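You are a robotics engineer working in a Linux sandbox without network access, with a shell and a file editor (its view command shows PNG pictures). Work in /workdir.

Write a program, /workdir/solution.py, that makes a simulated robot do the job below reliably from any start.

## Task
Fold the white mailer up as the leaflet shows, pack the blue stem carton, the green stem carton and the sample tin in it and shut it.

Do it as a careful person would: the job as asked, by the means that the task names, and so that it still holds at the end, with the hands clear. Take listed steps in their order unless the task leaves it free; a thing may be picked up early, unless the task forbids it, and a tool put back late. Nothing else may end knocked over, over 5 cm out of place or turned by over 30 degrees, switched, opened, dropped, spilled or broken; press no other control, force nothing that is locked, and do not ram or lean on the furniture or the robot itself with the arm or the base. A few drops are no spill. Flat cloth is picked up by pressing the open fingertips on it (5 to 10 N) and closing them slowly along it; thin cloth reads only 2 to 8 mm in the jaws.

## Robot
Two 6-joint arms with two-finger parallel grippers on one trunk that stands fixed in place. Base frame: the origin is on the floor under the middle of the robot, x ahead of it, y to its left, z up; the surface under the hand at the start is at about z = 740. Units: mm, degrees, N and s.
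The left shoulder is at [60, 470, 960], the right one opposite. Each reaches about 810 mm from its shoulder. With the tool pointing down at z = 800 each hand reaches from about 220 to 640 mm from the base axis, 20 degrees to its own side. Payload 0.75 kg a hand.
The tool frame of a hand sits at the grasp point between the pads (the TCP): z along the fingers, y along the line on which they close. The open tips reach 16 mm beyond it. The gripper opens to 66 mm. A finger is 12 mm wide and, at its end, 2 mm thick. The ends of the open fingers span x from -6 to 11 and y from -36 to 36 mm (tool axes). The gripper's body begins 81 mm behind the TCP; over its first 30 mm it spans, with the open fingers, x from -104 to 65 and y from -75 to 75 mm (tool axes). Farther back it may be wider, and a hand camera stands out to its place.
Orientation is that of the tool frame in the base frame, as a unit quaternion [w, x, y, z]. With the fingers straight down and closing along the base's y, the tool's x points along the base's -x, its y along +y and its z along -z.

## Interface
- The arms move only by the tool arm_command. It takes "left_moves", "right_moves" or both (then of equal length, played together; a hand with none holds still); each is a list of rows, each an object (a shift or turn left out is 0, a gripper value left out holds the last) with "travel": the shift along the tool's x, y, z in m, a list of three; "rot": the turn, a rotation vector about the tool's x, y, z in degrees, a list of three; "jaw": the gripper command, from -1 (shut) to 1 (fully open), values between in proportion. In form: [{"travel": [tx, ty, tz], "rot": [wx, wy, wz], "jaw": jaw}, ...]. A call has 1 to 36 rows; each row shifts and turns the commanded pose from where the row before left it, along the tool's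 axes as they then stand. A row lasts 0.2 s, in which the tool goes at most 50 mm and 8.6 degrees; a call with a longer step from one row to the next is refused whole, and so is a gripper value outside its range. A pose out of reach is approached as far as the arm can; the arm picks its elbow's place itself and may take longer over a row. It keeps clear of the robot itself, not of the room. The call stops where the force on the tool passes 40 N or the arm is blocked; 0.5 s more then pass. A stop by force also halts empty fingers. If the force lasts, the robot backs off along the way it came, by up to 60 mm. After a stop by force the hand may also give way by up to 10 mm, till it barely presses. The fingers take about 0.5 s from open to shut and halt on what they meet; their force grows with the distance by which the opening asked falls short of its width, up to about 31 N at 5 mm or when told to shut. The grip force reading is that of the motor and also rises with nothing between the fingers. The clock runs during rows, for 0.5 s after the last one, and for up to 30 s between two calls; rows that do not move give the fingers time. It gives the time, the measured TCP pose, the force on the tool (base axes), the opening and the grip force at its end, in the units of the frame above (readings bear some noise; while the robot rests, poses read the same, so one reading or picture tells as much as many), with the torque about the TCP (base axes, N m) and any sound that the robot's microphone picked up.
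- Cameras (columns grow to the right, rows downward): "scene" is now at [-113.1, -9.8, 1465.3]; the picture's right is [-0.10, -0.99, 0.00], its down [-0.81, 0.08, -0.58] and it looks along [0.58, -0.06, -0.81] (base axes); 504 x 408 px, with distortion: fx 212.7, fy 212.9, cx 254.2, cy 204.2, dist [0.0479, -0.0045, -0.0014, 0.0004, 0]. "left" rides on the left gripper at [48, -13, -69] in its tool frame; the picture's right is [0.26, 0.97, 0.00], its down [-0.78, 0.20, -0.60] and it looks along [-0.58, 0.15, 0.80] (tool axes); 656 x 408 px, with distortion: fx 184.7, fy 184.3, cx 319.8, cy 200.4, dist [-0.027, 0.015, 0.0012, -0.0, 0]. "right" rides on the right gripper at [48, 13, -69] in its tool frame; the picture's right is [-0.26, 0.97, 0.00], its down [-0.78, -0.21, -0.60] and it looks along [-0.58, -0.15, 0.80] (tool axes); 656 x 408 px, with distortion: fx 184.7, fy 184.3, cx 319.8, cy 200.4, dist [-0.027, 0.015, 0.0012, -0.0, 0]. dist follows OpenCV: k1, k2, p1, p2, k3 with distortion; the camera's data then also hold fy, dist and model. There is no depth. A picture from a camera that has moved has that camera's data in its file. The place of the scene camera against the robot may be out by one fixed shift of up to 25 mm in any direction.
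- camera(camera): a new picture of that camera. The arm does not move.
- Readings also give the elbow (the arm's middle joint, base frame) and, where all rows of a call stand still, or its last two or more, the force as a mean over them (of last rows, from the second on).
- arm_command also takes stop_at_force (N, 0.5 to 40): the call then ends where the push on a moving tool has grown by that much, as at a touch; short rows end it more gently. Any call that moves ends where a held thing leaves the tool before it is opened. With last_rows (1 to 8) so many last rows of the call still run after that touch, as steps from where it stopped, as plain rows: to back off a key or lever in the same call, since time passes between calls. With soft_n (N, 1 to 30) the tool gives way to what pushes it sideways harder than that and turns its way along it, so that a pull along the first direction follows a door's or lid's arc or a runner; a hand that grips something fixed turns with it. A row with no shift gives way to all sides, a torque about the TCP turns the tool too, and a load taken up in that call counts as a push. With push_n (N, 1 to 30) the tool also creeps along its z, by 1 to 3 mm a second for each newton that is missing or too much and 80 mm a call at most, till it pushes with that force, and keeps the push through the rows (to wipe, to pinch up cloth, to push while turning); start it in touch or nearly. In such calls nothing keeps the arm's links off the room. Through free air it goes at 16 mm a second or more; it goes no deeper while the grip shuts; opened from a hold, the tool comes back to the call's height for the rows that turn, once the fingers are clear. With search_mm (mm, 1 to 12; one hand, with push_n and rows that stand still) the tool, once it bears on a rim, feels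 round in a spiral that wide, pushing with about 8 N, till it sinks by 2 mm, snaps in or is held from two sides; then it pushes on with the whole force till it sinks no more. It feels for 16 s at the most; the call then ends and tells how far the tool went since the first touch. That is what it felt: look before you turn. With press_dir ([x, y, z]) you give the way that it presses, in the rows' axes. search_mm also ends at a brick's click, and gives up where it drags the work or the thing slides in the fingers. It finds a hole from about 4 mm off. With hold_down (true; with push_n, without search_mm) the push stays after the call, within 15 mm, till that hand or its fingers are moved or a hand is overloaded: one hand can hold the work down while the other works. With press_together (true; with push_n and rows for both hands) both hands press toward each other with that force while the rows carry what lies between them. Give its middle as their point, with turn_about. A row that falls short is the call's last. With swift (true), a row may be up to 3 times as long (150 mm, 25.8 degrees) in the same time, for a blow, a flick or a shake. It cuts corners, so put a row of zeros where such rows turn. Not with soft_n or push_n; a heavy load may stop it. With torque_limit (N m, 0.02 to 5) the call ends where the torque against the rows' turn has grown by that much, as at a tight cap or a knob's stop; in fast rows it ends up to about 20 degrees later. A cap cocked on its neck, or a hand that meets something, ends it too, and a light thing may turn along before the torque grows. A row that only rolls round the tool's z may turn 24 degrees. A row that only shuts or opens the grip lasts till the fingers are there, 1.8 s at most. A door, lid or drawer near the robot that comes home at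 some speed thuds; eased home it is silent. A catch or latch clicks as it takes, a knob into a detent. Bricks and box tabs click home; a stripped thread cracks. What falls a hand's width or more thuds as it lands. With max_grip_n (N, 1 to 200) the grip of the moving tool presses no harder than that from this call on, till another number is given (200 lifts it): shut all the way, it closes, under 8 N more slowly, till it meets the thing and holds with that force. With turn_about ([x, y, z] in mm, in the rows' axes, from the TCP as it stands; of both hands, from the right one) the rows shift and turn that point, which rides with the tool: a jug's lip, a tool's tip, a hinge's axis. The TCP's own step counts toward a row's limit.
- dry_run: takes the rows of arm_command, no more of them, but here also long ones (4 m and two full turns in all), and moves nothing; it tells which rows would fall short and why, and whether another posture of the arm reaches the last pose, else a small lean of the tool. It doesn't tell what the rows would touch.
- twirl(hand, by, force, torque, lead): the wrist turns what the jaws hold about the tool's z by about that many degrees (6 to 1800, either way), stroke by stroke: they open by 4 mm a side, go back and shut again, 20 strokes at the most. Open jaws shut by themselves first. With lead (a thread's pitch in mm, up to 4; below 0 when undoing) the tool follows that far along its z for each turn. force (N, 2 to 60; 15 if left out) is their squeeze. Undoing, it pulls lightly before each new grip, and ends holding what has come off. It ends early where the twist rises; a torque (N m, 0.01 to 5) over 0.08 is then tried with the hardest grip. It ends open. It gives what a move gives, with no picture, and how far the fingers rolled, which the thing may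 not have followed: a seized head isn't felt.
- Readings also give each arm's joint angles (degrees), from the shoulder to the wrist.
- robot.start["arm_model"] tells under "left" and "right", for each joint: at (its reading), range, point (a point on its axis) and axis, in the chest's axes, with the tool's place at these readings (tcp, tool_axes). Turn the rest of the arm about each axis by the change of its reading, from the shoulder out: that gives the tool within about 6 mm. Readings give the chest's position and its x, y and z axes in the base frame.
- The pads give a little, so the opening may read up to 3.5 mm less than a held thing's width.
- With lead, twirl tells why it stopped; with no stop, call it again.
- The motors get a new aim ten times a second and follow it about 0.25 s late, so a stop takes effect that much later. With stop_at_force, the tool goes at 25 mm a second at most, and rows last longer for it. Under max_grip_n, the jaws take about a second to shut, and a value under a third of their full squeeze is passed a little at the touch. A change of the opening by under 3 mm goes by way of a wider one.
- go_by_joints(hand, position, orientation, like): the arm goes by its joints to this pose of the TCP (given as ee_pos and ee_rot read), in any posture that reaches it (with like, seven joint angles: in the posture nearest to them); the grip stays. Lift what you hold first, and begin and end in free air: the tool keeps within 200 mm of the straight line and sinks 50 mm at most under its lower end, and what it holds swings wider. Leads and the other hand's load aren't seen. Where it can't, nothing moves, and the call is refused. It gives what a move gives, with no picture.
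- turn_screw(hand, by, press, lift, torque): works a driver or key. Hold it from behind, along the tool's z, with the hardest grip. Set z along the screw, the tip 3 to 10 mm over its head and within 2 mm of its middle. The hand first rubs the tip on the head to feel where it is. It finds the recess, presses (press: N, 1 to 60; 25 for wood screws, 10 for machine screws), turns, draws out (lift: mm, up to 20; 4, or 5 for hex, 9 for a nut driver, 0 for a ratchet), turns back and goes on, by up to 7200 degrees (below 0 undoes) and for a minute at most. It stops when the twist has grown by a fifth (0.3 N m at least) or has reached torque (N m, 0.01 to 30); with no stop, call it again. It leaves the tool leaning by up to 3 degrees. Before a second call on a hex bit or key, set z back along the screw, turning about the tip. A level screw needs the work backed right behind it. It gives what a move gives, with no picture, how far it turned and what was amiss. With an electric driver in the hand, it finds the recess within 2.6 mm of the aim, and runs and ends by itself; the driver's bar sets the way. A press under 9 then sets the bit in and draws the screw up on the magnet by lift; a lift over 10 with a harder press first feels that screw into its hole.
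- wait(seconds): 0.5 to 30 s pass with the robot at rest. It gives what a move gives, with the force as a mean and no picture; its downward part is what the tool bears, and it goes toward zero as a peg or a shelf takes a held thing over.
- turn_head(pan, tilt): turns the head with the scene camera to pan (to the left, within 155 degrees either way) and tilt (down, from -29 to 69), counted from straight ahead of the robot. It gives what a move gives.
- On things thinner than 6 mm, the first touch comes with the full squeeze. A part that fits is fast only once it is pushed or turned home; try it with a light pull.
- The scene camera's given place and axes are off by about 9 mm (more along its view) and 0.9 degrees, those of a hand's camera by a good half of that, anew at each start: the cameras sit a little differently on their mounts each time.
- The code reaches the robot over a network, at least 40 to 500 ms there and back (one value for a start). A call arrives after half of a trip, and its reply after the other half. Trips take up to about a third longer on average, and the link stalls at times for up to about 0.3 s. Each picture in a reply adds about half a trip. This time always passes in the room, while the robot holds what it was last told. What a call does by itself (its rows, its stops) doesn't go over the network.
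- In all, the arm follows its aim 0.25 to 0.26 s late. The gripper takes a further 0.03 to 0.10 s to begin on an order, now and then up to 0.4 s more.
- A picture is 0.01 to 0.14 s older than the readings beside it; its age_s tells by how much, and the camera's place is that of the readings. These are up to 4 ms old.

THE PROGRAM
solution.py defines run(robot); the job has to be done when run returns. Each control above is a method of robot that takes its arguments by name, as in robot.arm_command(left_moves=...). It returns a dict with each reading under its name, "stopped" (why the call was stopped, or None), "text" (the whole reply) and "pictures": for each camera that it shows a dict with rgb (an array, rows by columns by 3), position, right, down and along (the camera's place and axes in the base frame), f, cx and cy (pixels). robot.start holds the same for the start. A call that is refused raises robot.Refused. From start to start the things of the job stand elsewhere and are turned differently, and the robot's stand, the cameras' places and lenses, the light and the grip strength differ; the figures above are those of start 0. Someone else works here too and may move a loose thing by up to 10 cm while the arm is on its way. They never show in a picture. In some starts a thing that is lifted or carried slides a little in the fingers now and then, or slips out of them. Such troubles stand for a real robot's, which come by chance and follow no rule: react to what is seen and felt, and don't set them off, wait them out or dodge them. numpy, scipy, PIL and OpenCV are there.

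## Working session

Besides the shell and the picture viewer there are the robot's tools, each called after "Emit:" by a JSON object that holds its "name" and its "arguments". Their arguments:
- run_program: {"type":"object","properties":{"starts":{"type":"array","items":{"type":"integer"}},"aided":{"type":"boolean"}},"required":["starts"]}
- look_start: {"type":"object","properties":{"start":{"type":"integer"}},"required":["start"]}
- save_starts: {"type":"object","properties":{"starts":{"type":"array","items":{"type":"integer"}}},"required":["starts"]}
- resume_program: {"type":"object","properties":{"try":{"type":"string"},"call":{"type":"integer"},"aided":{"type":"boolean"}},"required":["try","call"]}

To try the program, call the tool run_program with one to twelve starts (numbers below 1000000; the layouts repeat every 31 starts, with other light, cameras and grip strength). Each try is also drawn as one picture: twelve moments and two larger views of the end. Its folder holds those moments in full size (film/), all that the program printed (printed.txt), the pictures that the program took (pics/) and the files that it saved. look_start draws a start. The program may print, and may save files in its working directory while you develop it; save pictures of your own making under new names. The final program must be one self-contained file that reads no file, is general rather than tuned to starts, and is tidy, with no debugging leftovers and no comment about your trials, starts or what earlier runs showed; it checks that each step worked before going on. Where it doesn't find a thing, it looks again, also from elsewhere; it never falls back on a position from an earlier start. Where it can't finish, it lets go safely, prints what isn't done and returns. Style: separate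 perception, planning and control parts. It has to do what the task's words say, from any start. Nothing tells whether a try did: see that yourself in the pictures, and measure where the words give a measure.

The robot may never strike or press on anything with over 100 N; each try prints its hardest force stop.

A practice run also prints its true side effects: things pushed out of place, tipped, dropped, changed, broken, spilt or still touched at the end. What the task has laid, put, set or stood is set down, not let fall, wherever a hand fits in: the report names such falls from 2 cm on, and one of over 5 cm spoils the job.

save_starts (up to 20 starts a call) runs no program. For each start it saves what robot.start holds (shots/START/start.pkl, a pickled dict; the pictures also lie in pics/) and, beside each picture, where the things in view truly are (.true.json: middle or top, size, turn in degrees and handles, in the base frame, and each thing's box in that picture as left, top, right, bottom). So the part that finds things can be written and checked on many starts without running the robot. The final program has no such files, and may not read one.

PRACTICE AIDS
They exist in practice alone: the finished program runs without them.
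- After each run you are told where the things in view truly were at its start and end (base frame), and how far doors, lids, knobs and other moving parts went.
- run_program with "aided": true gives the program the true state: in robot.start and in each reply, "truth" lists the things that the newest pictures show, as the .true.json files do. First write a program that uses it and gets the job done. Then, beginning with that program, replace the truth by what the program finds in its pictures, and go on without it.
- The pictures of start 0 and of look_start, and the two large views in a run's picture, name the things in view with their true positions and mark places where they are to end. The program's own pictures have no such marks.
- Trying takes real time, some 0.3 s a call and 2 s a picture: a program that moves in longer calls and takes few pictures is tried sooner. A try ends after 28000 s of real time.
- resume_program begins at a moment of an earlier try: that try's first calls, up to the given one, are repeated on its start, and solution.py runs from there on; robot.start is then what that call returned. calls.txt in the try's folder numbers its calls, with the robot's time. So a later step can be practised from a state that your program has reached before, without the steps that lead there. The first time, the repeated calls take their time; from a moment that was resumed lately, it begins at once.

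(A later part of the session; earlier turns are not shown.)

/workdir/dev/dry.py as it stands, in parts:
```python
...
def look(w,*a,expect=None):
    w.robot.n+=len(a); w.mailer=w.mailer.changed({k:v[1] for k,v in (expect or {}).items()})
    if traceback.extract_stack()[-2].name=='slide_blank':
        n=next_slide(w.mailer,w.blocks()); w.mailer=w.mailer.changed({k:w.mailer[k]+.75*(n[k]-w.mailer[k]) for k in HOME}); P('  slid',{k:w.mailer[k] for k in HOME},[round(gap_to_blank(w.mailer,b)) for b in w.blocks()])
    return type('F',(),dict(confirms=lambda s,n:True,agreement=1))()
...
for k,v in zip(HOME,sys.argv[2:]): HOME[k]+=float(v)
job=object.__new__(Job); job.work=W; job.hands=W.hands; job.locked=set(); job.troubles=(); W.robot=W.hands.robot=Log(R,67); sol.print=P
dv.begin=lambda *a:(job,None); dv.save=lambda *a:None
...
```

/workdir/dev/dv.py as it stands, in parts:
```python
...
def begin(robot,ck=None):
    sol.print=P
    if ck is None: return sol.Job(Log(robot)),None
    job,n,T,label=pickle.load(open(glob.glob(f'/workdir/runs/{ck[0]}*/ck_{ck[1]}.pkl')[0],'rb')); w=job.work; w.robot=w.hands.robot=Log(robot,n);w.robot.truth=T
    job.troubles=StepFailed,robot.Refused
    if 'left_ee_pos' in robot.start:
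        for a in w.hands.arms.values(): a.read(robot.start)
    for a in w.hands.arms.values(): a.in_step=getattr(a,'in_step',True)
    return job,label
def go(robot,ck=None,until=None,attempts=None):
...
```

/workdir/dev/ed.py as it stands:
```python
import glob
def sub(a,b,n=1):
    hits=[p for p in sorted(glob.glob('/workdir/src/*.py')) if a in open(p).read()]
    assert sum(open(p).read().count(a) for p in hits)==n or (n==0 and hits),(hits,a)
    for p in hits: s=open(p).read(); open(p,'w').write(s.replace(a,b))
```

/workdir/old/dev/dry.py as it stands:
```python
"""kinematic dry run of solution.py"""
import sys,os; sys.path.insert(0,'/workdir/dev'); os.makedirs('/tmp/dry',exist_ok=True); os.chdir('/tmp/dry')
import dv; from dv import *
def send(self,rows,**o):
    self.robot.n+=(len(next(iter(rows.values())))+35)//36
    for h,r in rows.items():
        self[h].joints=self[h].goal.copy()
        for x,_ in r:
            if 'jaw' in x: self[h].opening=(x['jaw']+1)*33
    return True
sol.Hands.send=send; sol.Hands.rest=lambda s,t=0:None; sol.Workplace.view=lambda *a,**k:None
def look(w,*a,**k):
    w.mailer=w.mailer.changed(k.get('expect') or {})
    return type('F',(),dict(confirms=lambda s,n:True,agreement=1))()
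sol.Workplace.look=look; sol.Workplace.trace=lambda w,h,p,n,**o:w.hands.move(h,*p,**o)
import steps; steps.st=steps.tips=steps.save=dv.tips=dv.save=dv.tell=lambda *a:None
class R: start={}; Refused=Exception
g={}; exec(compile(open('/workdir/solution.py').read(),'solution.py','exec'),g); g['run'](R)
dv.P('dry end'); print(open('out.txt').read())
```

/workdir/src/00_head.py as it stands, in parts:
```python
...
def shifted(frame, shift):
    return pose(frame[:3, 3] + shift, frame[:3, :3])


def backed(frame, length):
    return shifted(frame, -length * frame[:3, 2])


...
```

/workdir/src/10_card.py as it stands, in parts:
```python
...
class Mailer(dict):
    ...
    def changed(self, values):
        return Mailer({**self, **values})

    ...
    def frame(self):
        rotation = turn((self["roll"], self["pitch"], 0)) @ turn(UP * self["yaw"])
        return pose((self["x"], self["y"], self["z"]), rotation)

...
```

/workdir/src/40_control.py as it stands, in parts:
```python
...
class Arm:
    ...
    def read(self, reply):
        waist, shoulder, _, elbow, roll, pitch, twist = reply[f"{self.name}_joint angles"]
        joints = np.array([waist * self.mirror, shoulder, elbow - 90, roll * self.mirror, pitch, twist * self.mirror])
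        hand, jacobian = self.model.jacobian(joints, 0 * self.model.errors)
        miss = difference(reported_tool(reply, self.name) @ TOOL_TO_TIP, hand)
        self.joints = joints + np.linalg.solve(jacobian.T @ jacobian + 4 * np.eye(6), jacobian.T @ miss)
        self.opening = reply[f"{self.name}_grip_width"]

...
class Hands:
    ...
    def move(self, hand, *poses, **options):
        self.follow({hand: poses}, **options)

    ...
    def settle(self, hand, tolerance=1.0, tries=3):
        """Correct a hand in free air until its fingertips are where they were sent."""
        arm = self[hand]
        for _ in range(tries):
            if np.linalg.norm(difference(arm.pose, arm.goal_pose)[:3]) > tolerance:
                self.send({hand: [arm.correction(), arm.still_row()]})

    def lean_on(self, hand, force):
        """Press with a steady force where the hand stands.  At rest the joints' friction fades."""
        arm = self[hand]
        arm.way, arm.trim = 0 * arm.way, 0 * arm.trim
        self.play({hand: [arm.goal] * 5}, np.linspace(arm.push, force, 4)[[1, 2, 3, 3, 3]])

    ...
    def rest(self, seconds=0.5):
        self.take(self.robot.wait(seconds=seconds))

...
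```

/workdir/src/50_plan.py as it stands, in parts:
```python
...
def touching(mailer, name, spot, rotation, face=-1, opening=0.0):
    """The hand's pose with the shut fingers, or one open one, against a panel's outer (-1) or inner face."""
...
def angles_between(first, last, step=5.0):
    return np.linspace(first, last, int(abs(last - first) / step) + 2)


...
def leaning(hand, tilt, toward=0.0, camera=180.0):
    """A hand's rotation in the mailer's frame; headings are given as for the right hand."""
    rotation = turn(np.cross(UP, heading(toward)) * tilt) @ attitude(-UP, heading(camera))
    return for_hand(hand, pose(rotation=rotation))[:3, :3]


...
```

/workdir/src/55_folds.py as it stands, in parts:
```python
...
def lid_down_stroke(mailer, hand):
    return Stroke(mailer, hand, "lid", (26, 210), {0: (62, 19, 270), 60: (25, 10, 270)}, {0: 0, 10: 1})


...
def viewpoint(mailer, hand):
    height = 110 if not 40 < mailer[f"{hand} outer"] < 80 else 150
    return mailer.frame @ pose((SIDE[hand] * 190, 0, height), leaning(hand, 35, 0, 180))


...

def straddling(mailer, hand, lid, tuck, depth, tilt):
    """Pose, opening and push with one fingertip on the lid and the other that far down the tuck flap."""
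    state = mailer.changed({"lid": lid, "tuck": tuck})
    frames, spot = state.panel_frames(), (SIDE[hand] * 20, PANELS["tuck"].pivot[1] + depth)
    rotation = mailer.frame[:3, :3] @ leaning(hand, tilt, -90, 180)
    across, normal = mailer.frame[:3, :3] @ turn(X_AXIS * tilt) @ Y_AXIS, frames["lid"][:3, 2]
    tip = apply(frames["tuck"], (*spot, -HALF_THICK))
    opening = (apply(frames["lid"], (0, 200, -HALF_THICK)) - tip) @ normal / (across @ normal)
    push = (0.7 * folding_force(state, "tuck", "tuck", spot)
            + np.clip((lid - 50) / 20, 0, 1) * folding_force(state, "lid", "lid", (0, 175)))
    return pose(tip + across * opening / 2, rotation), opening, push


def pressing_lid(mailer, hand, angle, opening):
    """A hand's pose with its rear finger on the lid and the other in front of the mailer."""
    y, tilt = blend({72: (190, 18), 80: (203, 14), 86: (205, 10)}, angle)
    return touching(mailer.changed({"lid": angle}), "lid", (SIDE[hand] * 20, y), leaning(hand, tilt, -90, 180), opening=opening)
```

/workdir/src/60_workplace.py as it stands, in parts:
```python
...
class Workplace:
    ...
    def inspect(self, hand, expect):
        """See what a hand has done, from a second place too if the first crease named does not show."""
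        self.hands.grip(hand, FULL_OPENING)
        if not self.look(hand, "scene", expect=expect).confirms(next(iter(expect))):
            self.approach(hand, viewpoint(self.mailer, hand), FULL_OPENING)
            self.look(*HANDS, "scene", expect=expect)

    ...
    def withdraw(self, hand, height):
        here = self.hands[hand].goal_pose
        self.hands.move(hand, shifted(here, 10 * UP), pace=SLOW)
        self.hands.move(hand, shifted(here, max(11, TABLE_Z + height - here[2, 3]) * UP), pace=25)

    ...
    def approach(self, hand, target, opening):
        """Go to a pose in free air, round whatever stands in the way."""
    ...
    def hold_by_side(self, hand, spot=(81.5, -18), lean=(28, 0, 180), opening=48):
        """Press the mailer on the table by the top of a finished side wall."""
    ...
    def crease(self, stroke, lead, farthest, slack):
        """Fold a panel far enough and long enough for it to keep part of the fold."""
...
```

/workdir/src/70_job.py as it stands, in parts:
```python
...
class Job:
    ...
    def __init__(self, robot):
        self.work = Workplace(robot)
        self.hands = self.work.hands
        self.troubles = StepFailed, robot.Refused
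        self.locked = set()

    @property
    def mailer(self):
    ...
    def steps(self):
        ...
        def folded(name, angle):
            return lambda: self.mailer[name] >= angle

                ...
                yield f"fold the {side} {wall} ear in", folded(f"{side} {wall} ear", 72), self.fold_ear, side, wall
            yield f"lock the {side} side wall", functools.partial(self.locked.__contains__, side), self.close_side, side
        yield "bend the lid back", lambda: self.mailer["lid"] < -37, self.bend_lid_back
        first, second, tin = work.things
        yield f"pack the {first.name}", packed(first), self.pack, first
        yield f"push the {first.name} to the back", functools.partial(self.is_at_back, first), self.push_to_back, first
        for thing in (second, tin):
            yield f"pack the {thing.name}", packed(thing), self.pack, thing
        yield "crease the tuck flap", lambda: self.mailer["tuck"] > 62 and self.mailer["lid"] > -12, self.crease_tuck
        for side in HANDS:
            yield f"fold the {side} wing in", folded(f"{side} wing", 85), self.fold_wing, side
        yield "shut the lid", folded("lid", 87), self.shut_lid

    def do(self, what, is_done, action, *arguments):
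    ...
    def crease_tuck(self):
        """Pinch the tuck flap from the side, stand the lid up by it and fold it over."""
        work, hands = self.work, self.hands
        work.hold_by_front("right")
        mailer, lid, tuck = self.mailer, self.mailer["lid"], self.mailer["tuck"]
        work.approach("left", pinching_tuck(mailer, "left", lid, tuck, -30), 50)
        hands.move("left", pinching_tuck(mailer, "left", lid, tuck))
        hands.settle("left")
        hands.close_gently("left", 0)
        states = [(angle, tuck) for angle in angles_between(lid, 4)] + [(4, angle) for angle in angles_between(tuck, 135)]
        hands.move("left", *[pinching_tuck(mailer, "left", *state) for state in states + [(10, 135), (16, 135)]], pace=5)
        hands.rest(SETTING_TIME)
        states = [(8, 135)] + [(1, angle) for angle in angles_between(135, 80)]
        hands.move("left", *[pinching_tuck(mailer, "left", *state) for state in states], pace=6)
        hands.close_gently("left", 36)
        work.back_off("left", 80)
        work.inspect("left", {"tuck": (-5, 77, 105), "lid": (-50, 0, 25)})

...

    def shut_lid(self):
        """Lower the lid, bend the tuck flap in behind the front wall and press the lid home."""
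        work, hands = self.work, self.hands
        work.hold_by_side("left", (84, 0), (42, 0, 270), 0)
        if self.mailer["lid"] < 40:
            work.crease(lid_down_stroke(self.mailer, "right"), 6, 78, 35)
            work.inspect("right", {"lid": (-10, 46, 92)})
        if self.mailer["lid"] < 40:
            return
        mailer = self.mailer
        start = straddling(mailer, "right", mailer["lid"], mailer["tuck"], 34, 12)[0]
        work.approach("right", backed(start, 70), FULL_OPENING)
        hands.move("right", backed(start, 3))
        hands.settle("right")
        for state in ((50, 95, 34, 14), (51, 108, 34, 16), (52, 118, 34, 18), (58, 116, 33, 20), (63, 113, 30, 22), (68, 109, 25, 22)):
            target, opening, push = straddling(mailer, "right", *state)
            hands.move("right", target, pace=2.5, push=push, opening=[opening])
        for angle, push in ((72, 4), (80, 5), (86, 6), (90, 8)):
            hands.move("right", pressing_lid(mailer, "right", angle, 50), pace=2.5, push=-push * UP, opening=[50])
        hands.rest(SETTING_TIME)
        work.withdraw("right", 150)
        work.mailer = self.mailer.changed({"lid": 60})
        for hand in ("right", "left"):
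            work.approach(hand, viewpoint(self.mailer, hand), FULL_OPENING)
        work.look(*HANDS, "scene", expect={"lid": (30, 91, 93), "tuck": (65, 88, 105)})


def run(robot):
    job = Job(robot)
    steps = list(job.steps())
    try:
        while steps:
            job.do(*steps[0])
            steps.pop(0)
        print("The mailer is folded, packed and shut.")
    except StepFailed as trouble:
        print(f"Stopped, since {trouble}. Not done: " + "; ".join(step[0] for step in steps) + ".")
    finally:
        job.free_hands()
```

Emit:
{"name": "resume_program", "arguments": {"try": "061_start31", "call": 583, "aided": true}}

```text
start 31: the program ran to its end; ended at 1557 s after 79 calls; force stops 0; side effects: none; picture: runs/063_start31/film.png
truly, at the start (base frame, mm): white mailer middle [350.0, -94.0, 741.0], turned -97.0 degrees; blue stem carton middle [372.0, 167.0, 749.0], turned -6.0 degrees; white mailer inside top [354.0, -94.0, 743.0], turned -97.0 degrees; green stem carton middle [378.0, -355.0, 749.0], turned 40.0 degrees; sample tin middle [520.0, -342.0, 748.0], turned -61.0 degrees; white mailer right inner wall middle [327.0, -281.0, 741.0], turned to 0.0 degrees (shut 90.0, open 0.0); white mailer left outer wall middle [364.0, 25.0, 741.0], turned to -0.0 degrees (shut 90.0, open 0.0); white mailer right wall top middle [331.0, -247.0, 741.0], turned to 0.0 degrees (shut 90.0, open 0.0); white mailer left wall top middle [369.0, 60.0, 741.0], turned to 0.0 degrees (shut 90.0, open 0.0); white mailer left front ear middle [279.0, 24.0, 741.0], turned to -0.0 degrees (shut 90.0, open 0.0); white mailer right back ear middle [420.0, -212.0, 741.0], turned to 0.0 degrees (shut 90.0, open 0.0); white mailer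 right outer wall middle [335.0, -213.0, 741.0], turned to -0.0 degrees (shut 90.0, open 0.0); white mailer left back ear middle [446.0, 4.0, 741.0], turned to 0.0 degrees (shut 90.0, open 0.0); white mailer left inner wall middle [373.0, 94.0, 741.0], turned to 0.0 degrees (shut 90.0, open 0.0); white mailer front wall middle [265.0, -83.0, 741.0], turned to 0.0 degrees (shut 90.0, open 0.0); white mailer back wall middle [435.0, -104.0, 741.0], turned to -0.0 degrees (shut 90.0, open 0.0)
truly, at the end (base frame, mm): white mailer middle [397.0, -4.0, 741.0], turned -87.0 degrees; blue stem carton middle [432.0, -3.0, 752.0], turned -88.0 degrees; white mailer inside top [401.0, -4.0, 743.0], turned -87.0 degrees; green stem carton middle [385.0, -7.0, 752.0], turned -87.0 degrees; sample tin middle [404.0, -7.0, 769.0], turned 16.0 degrees; white mailer right wall top middle [401.0, -89.0, 805.0], turned to 83.8 degrees (shut 90.0, open 0.0); white mailer left wall top middle [393.0, 81.0, 805.0], turned to 87.5 degrees (shut 90.0, open 0.0); white mailer right front ear middle [371.0, -90.0, 772.0], turned to 89.5 degrees (shut 90.0, open 0.0); white mailer right outer wall middle [402.0, -92.0, 773.0], turned to 89.6 degrees (shut 90.0, open 0.0); white mailer left outer wall middle [393.0, 85.0, 773.0], turned to 89.6 degrees (shut 90.0, open 0.0); white mailer right inner wall middle [401.0, -85.0, 774.0], turned to 95.5 degrees (shut 90.0, open 0.0); white mailer left front ear middle [362.0, 80.0, 772.0], turned to 89.5 degrees (shut 90.0, open 0.0); white mailer right lid wing middle [402.0, -81.0, 780.0], turned to 90.1 degrees (shut 90.0, open 0.0); white mailer left inner wall middle [393.0, 78.0, 774.0], turned to 91.8 degrees (shut 90.0, open 0.0); white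 mailer right back ear middle [431.0, -87.0, 771.0], turned to 89.5 degrees (shut 90.0, open 0.0); white mailer lid middle [397.0, -4.0, 803.0], turned to 90.4 degrees (shut 90.0, open 0.0)
truly, parts that move: white mailer right inner wall turns from 90 (shut) to 0 (open) degrees: 0 at the start, 0 to 95.6 on the way, 95.5 at the end; white mailer left outer wall turns from 90 (shut) to 0 (open) degrees: -0 at the start, -0 to 90 on the way, 89.6 at the end; white mailer right wall top turns from 90 (shut) to 0 (open) degrees: 0 at the start, 0 to 83.8 on the way, 83.8 at the end; white mailer left wall top turns from 90 (shut) to 0 (open) degrees: 0 at the start, 0 to 87.5 on the way, 87.5 at the end; white mailer left front ear turns from 90 (shut) to 0 (open) degrees: -0 at the start, -0 to 89.6 on the way, 89.5 at the end; white mailer right back ear turns from 90 (shut) to 0 (open) degrees: 0 at the start, 0 to 89.5 on the way, 89.5 at the end; white mailer right outer wall turns from 90 (shut) to 0 (open) degrees: -0 at the start, -0 to 89.6 on the way, 89.6 at the end; white mailer left back ear turns from 90 (shut) to 0 (open) degrees: 0 at the start, 0 to 89.5 on the way, 89.5 at the end
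```

```bash
cd /workdir && ./o
```

```text
== /workdir/runs/063_start31
591 look 0.81 @402,-6,-86.1 err 3,1,1 lid -8 Router 90
605 look 0.92 @400,-5,-87.2 err 3,1,-0 lid 46
612 straddled t 1412.80 {lid 64.7, tuck 120.0, back ?, front 90.0, yaw -87.0, x 397.0}
     right tip [ 22.2 -23.5  86.2] goal [ 20.  -29.9  83.5] F [-14.   8.  -2.] w 35.70
614 pressed t 1417.60 {lid 91.8, tuck 87.8, back ?, front 89.5, yaw -87.0, x 397.0}
     right tip [ 23.6 -59.9  56.6] goal [ 20.  -59.3  59.3] F [-3.  2. 16.] w 50.10
616 held t 1443.50 {lid 91.9, tuck 87.7, back ?, front 89.5, yaw -87.0, x 397.0}
     right tip [ 22.8 -59.5  56.5] goal [ 20.  -59.3  59.3] F [ 5. -3. 13.] w 50.40
619 released after 25 s t 1446.20 {lid 89.2, tuck 90.4, back ?, front 89.5, yaw -87.0, x 397.0}
     right tip [ 18.7 -59.   98.4] goal [ 20.  -59.3  98.5] F [ 1. -1. -6.] w 50.40
622 pressed t 1449.80 {lid 91.9, tuck 87.7, back ?, front 89.5, yaw -87.0, x 397.0}
     right tip [ 22.9 -61.5  56.4] goal [ 20.  -59.3  59.3] F [-2.  0. 17.] w 50.40
624 drag 3 t 1451.80 {lid 91.9, tuck 87.7, back ?, front 89.5, yaw -87.0, x 397.0}
     right tip [ 22.7 -62.1  56.4] goal [ 20.  -59.3  59.3] F [-3.  4. 10.] w 51.00
628 released t 1456.00 {lid 89.2, tuck 90.4, back 90.7, front 89.5, yaw -87.0, x 397.0}
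     right tip [ 20.2 -60.1  98.1] goal [ 20.  -59.3  98.5] F [ 1.  1. -7.] w 50.40
630 later t 1467.00 {lid 89.0, tuck 90.6, back 90.8, front 89.5, yaw -87.0, x 397.0}
     right tip [ 18.2 -59.7 103.3] goal [ 20.  -59.3  98.5] F [-5.  3. -5.] w 50.40
633 pressed t 1470.60 {lid 91.8, tuck 87.7, back ?, front 89.5, yaw -87.0, x 397.0}
     right tip [ 22.8 -60.9  56.6] goal [ 20.  -59.3  59.3] F [-3.  1. 19.] w 50.10
635 drag 6 t 1472.50 {lid 91.6, tuck 88.0, back ?, front 89.5, yaw -87.0, x 397.0}
     right tip [ 22.7 -61.9  56.6] goal [ 20.  -59.3  59.3] F [-3.  6. 11.] w 51.30
639 released t 1476.80 {lid 91.5, tuck 88.1, back 91.0, front 89.4, yaw -87.0, x 397.0}
     right tip [ 20.1 -59.9  98.8] goal [ 20.  -59.3  98.5] F [ 0. -0. -7.] w 50.40
641 later t 1487.70 {lid 91.3, tuck 88.3, back 91.0, front 89.4, yaw -87.0, x 397.0}
     right tip [ 18.1 -59.6 103.3] goal [ 20.  -59.3  98.5] F [-5.  3. -5.] w 50.40
644 pressed t 1491.30 {lid 91.6, tuck 88.0, back ?, front 89.4, yaw -87.0, x 397.0}
     right tip [ 23.8 -62.   56.7] goal [ 20.  -59.3  59.3] F [-0. -1. 16.] w 50.40
646 drag 10 t 1493.20 {lid 91.3, tuck 88.3, back ?, front 89.2, yaw -87.0, x 397.0}
     right tip [ 23.7 -63.5  56.6] goal [ 20.  -59.3  59.3] F [4. 6. 8.] w 51.90
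650 released t 1497.50 {lid 91.1, tuck 88.5, back 91.2, front 89.2, yaw -87.0, x 397.0}
     right tip [ 18.8 -59.8  99.1] goal [ 20.  -59.3  98.5] F [-0.  1. -7.] w 50.40
652 later t 1508.40 {lid 90.8, tuck 88.8, back 91.2, front 89.1, yaw -87.0, x 397.0}
     right tip [ 17.3 -59.2 103.5] goal [ 20.  -59.3  98.5] F [-4.  3. -4.] w 50.40
662 end t 1556.40 {lid 90.4, tuck ?, back ?, front ?, yaw -87.0, x 397.0}
     right tip [391.  -91.5 239.1] goal [390.9 -89.3 238.5] F [-1.  3. -2.] w 66.00
22:34:50
```

```bash
cd /workdir/dev && python3 - <<'EOF'
from ed import sub
s=open('/workdir/src/70_job.py').read()
a=s.index('    def shut_lid(self):'); b=s.index('def run(robot):')
new='''    def hold_beside_lid(self):
        self.work.hold_by_side("left", (84, 0), (42, 0, 270), 0)

    def lower_lid(self):
        self.hold_beside_lid()
        self.work.crease(lid_down_stroke(self.mailer, "right"), 6, 78, 35)
        self.work.inspect("right", {"lid": (-15, 46, 70)})

    def tuck_flap_in(self):
        """Bend the tuck flap under the lid with one finger while the other presses the lid down."""
        work, hands = self.work, self.hands
        self.hold_beside_lid()
        mailer = self.mailer
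        start = straddling(mailer, "right", mailer["lid"], mailer["tuck"], 34, 12)[0]
        work.approach("right", backed(start, 70), FULL_OPENING)
        hands.move("right", backed(start, 3))
        hands.settle("right")
        poses, openings, pushes = zip(*[straddling(mailer, "right", *state) for state in TUCKING])
        hands.move("right", *poses, pace=2.5, push=pushes, opening=openings)
        hands.move("right", *[pressing_lid(mailer, "right", angle) for angle in (72, 80, 86, 89)],
                   pace=2.5, push=np.outer((4, 5, 6, 7), -UP), opening=[LID_PRESS_OPENING] * 4)
        work.withdraw("right", 150)
        work.approach("right", viewpoint(self.mailer, "right"), FULL_OPENING)
        work.look("right", "scene", expect={"lid": (30, 85, 96)})

    def is_shut(self):
        return self.lid_pressed and self.mailer["back"] + self.mailer["lid"] > 177

    def press_lid(self):
        """Hold the lid down till its crease has taken, and draw it forward so that the flap wedges."""
        work, hands = self.work, self.hands
        self.hold_beside_lid()
        mailer = self.mailer.changed({"back": 90})
        angles = angles_between(min(self.mailer["back"] + self.mailer["lid"] - 96, 80), 90)
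        work.approach("right", shifted(pressing_lid(mailer, "right", angles[0]), 40 * UP), LID_PRESS_OPENING)
        hands.move("right", pressing_lid(mailer, "right", angles[0]))
        hands.move("right", *[pressing_lid(mailer, "right", angle) for angle in angles],
                   pace=2.5, push=np.linspace(0 * UP, -10 * UP, len(angles)))
        hands.lean_on("right", -12 * UP - 6 * mailer.frame[:3, 1])
        hands.rest(25)
        hands.lean_on("right", -3 * UP - 2 * mailer.frame[:3, 1])
        work.withdraw("right", 120)
        self.lid_pressed = True
        for hand in ("right", "left"):
            work.approach(hand, viewpoint(self.mailer, hand), FULL_OPENING)
        work.mailer = self.mailer.changed({"back": 90, "tuck": 89})
        work.look(*HANDS, "scene", expect={"lid": (30, 90, 96)})


'''
open('/workdir/src/70_job.py','w').write(s[:a]+new+s[b:])
sub('''        yield "shut the lid", folded("lid", 87), self.shut_lid
''','''        yield "lower the lid", folded("lid", 40), self.lower_lid
        yield "tuck the flap in", folded("lid", 70), self.tuck_flap_in
        yield "press the lid home", self.is_shut, self.press_lid
''')
sub('''        self.locked = set()
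''','''        self.locked = set()
        self.lid_pressed = False
''')
sub('''def straddling(mailer''','''# Angles of the lid and the tuck flap, the finger's depth on the flap, and the hand's tilt.
TUCKING = (50, 95, 34, 14), (51, 108, 34, 16), (52, 117, 34, 18), (58, 115, 33, 20), (63, 111, 30, 22), (68, 106, 25, 22)
LID_PRESS_OPENING = 50.0


def straddling(mailer''')
sub('def pressing_lid(mailer, hand, angle, opening):','def pressing_lid(mailer, hand, angle):')
sub('''    return touching(mailer.changed({"lid": angle}), "lid", (SIDE[hand] * 20, y), leaning(hand, tilt, -90, 180), opening=opening)''',
'''    return touching(mailer.changed({"lid": angle}), "lid", (SIDE[hand] * 20, y), leaning(hand, tilt, -90, 180),
                    opening=LID_PRESS_OPENING)''')
sub('''[(4, angle) for angle in angles_between(tuck, 135)]''','''[(4, angle) for angle in angles_between(tuck, 124)]''')
sub('[(10, 135), (16, 135)]','[(10, 124), (16, 124)]')
sub('states = [(8, 135)] + [(1, angle) for angle in angles_between(135, 80)]','states = [(8, 124)] + [(1, angle) for angle in angles_between(124, 74)]')
sub('{"tuck": (-5, 77, 105), "lid": (-50, 0, 25)}','{"tuck": (-5, 72, 105), "lid": (-50, 0, 25)}')
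sub('self.mailer["tuck"] > 62 and','self.mailer["tuck"] > 58 and')
EOF
CHECK=tuck_flap_in,press_lid,lower_lid,hold_by_front,crease_tuck,fold_wing python3 dry.py 14 | tail -60 | cut -c1-170
```

```text
# 67 put the blue stem carton aside t0 real0
# 80 lay the blank straight t0 real0
  slid {x 385.6, y -44.4, yaw -92.6} [60, 156, 60]
  slid {x 383.4, y -15.5, yaw -90.4} [39, 184, 93]
# 92 raise the back wall t0 real1
# 120 raise the front wall t0 real2
# 151 stand the back wall up t0 real3
# 172 stand the front wall up t0 real4
# 187 fold the right back ear in t0 real5
# 204 fold the right front ear in t0 real6
# 213 lock the right side wall t0 real7
# 242 fold the left back ear in t0 real8
# 264 fold the left front ear in t0 real10
# 273 lock the left side wall t0 real10
# 302 bend the lid back t0 real11
# 310 pack the blue stem carton t0 real12
# 330 push the blue stem carton to the back t0 real12
# 337 pack the green stem carton t0 real12
# 356 pack the sample tin t0 real13
# 373 crease the tuck flap t0 real13
      ('hold_by_front', 206) r.f--front 1; r.f+-front -0; r.r--front 2; r.r+-front -0
      ('hold_by_front', 207) r.f--floor 1; r.f--front 1; r.f+-floor -0; r.f+-front -0; r.r--front 2; r.r+-front -0
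      ('hold_by_front', 208) r.f--floor 1; r.f--front 1; r.f+-floor -0; r.f+-front -0; r.r--front 2; r.r+-front -0
      ('hold_by_front', 209) r.f--floor 0; r.f--front -1; r.f+-floor 0; r.f+-front -3; r.r--front -1; r.r+-front -3
      ('crease_tuck', 340) l.f--tuck -1; l.f+-tuck -2
      ('crease_tuck', 342) l.f+-r.cam 16
# 395 fold the left wing in t0 real15
      ('push_round', 222) l.f--lid -1; l.f--Lwing -3; l.r--lid -2; l.r--Lwing -10
      ('ease_off', 225) l.f--Lwing 0; l.r--Lwing -4
# 407 fold the right wing in t0 real16
      ('let_go', 164) r.f--floor 0; r.f--front -1; r.f+-floor 0; r.f+-front -3; r.r--front -1; r.r+-front -3
      ('let_go', 165) r.f+-floor -0
      ('hold_by_front', 202) l.rail-tuck -1
      ('hold_by_front', 206) l.f--front -0; l.f+-front 1; l.r--front -0; l.r+-front 2
      ('hold_by_front', 207) l.f--floor 0; l.f--front -0; l.f+-floor 1; l.f+-front 1; l.r--front -0; l.r+-front 2
      ('hold_by_front', 208) l.f--floor 0; l.f--front -0; l.f+-floor 1; l.f+-front 1; l.r--front -0; l.r+-front 2
      ('hold_by_front', 209) l.f--floor 0; l.f--front -3; l.f+-floor 0; l.f+-front -1; l.r--front -3; l.r+-front -1
      ('push_round', 222) r.f+-lid -1; r.f+-Rwing -3; r.r+-lid -2; r.r+-Rwing -10
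      ('ease_off', 225) r.f+-Rwing 0; r.r+-Rwing -4
# 433 lower the lid t0 real19
      ('let_go', 164) l.f--floor 0; l.f--front -3; l.f+-floor 0; l.f+-front -1; l.r--front -3; l.r+-front -1
      ('let_go', 165) l.f--floor 0
      ('hold_by_side', 191) l.f--Ltop -0; l.f--Linner 1; l.f+-Louter 1; l.f+-Ltop -1; l.f+-Linner 1
      ('hold_by_side', 192) l.f--Ltop -0; l.f--Linner 1; l.f+-Louter 1; l.f+-Ltop -1; l.f+-Linner 1
      ('push_round', 222) r.rail-tuck -1; r.mount-lid -8; r.mount-tuck -15; r.mount-Rwing -2
      ('ease_off', 225) r.f--tuck -4; r.f+-tuck -10; r.r--tuck -9; r.r+-tuck -2
# 453 tuck the flap in t0 real20
      ('tuck_flap_in', 376) right joints [ 63.  34.  -4. -25.  54. 166.]; r.f--tuck -8; r.f+-lid -9; r.f+-tuck -7
      ('tuck_flap_in', 377) r.r+-lid -7; r.r+-tuck -14
      ('withdraw', 122) r.f+-lid -0; r.f+-tuck -5; r.r+-lid -7; r.r+-tuck -7
# 462 EXC AttributeError("'Job' object has no attribute 'lid_pressed'") ['dv.py:75', '70_job.py:56', '70_job.py:384']
```

```bash
cd /workdir && sed -i 's/job.locked=set();/job.locked=set(); job.lid_pressed=False;/' dev/dry.py && cat > solution.py <<'EOF'
import sys; sys.path.insert(0,'/workdir/dev')
from dv import *
def run(robot): go(robot,ck=(),attempts=3)
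EOF
sed -i 's/if ck is None: return sol.Job/if not ck: return sol.Job/' dev/dv.py; cd dev; for o in "0 0 0" "25 0 -8" "25 0 10" "10 25 0" "10 -25 0" "0 0 -15"; do echo $o; python3 dry.py 14 $o | grep -v "^#\|slid" | cut -c1-150|tail -4;  tail -1 /tmp/dry/out.txt; done; df -h /workdir | tail -1; du -sh /workdir/runs
```

```text
0 0 0

# 482 ALL DONE t0 real18
25 0 -8

# 132 EXC StepFailed('5 attempts were not enough') ['dv.py:75', '70_job.py:64']
25 0 10

# 132 EXC StepFailed('5 attempts were not enough') ['dv.py:75', '70_job.py:64']
10 25 0
  !! 165 right far -56
  !! 166 right far -56

# 487 ALL DONE t0 real18
10 -25 0

# 495 ALL DONE t0 real18
0 0 -15

# 132 EXC StepFailed('5 attempts were not enough') ['dv.py:75', '70_job.py:64']
/dev/vda        252G  4.0G   78G   5% /
1.3G	/workdir/runs
```

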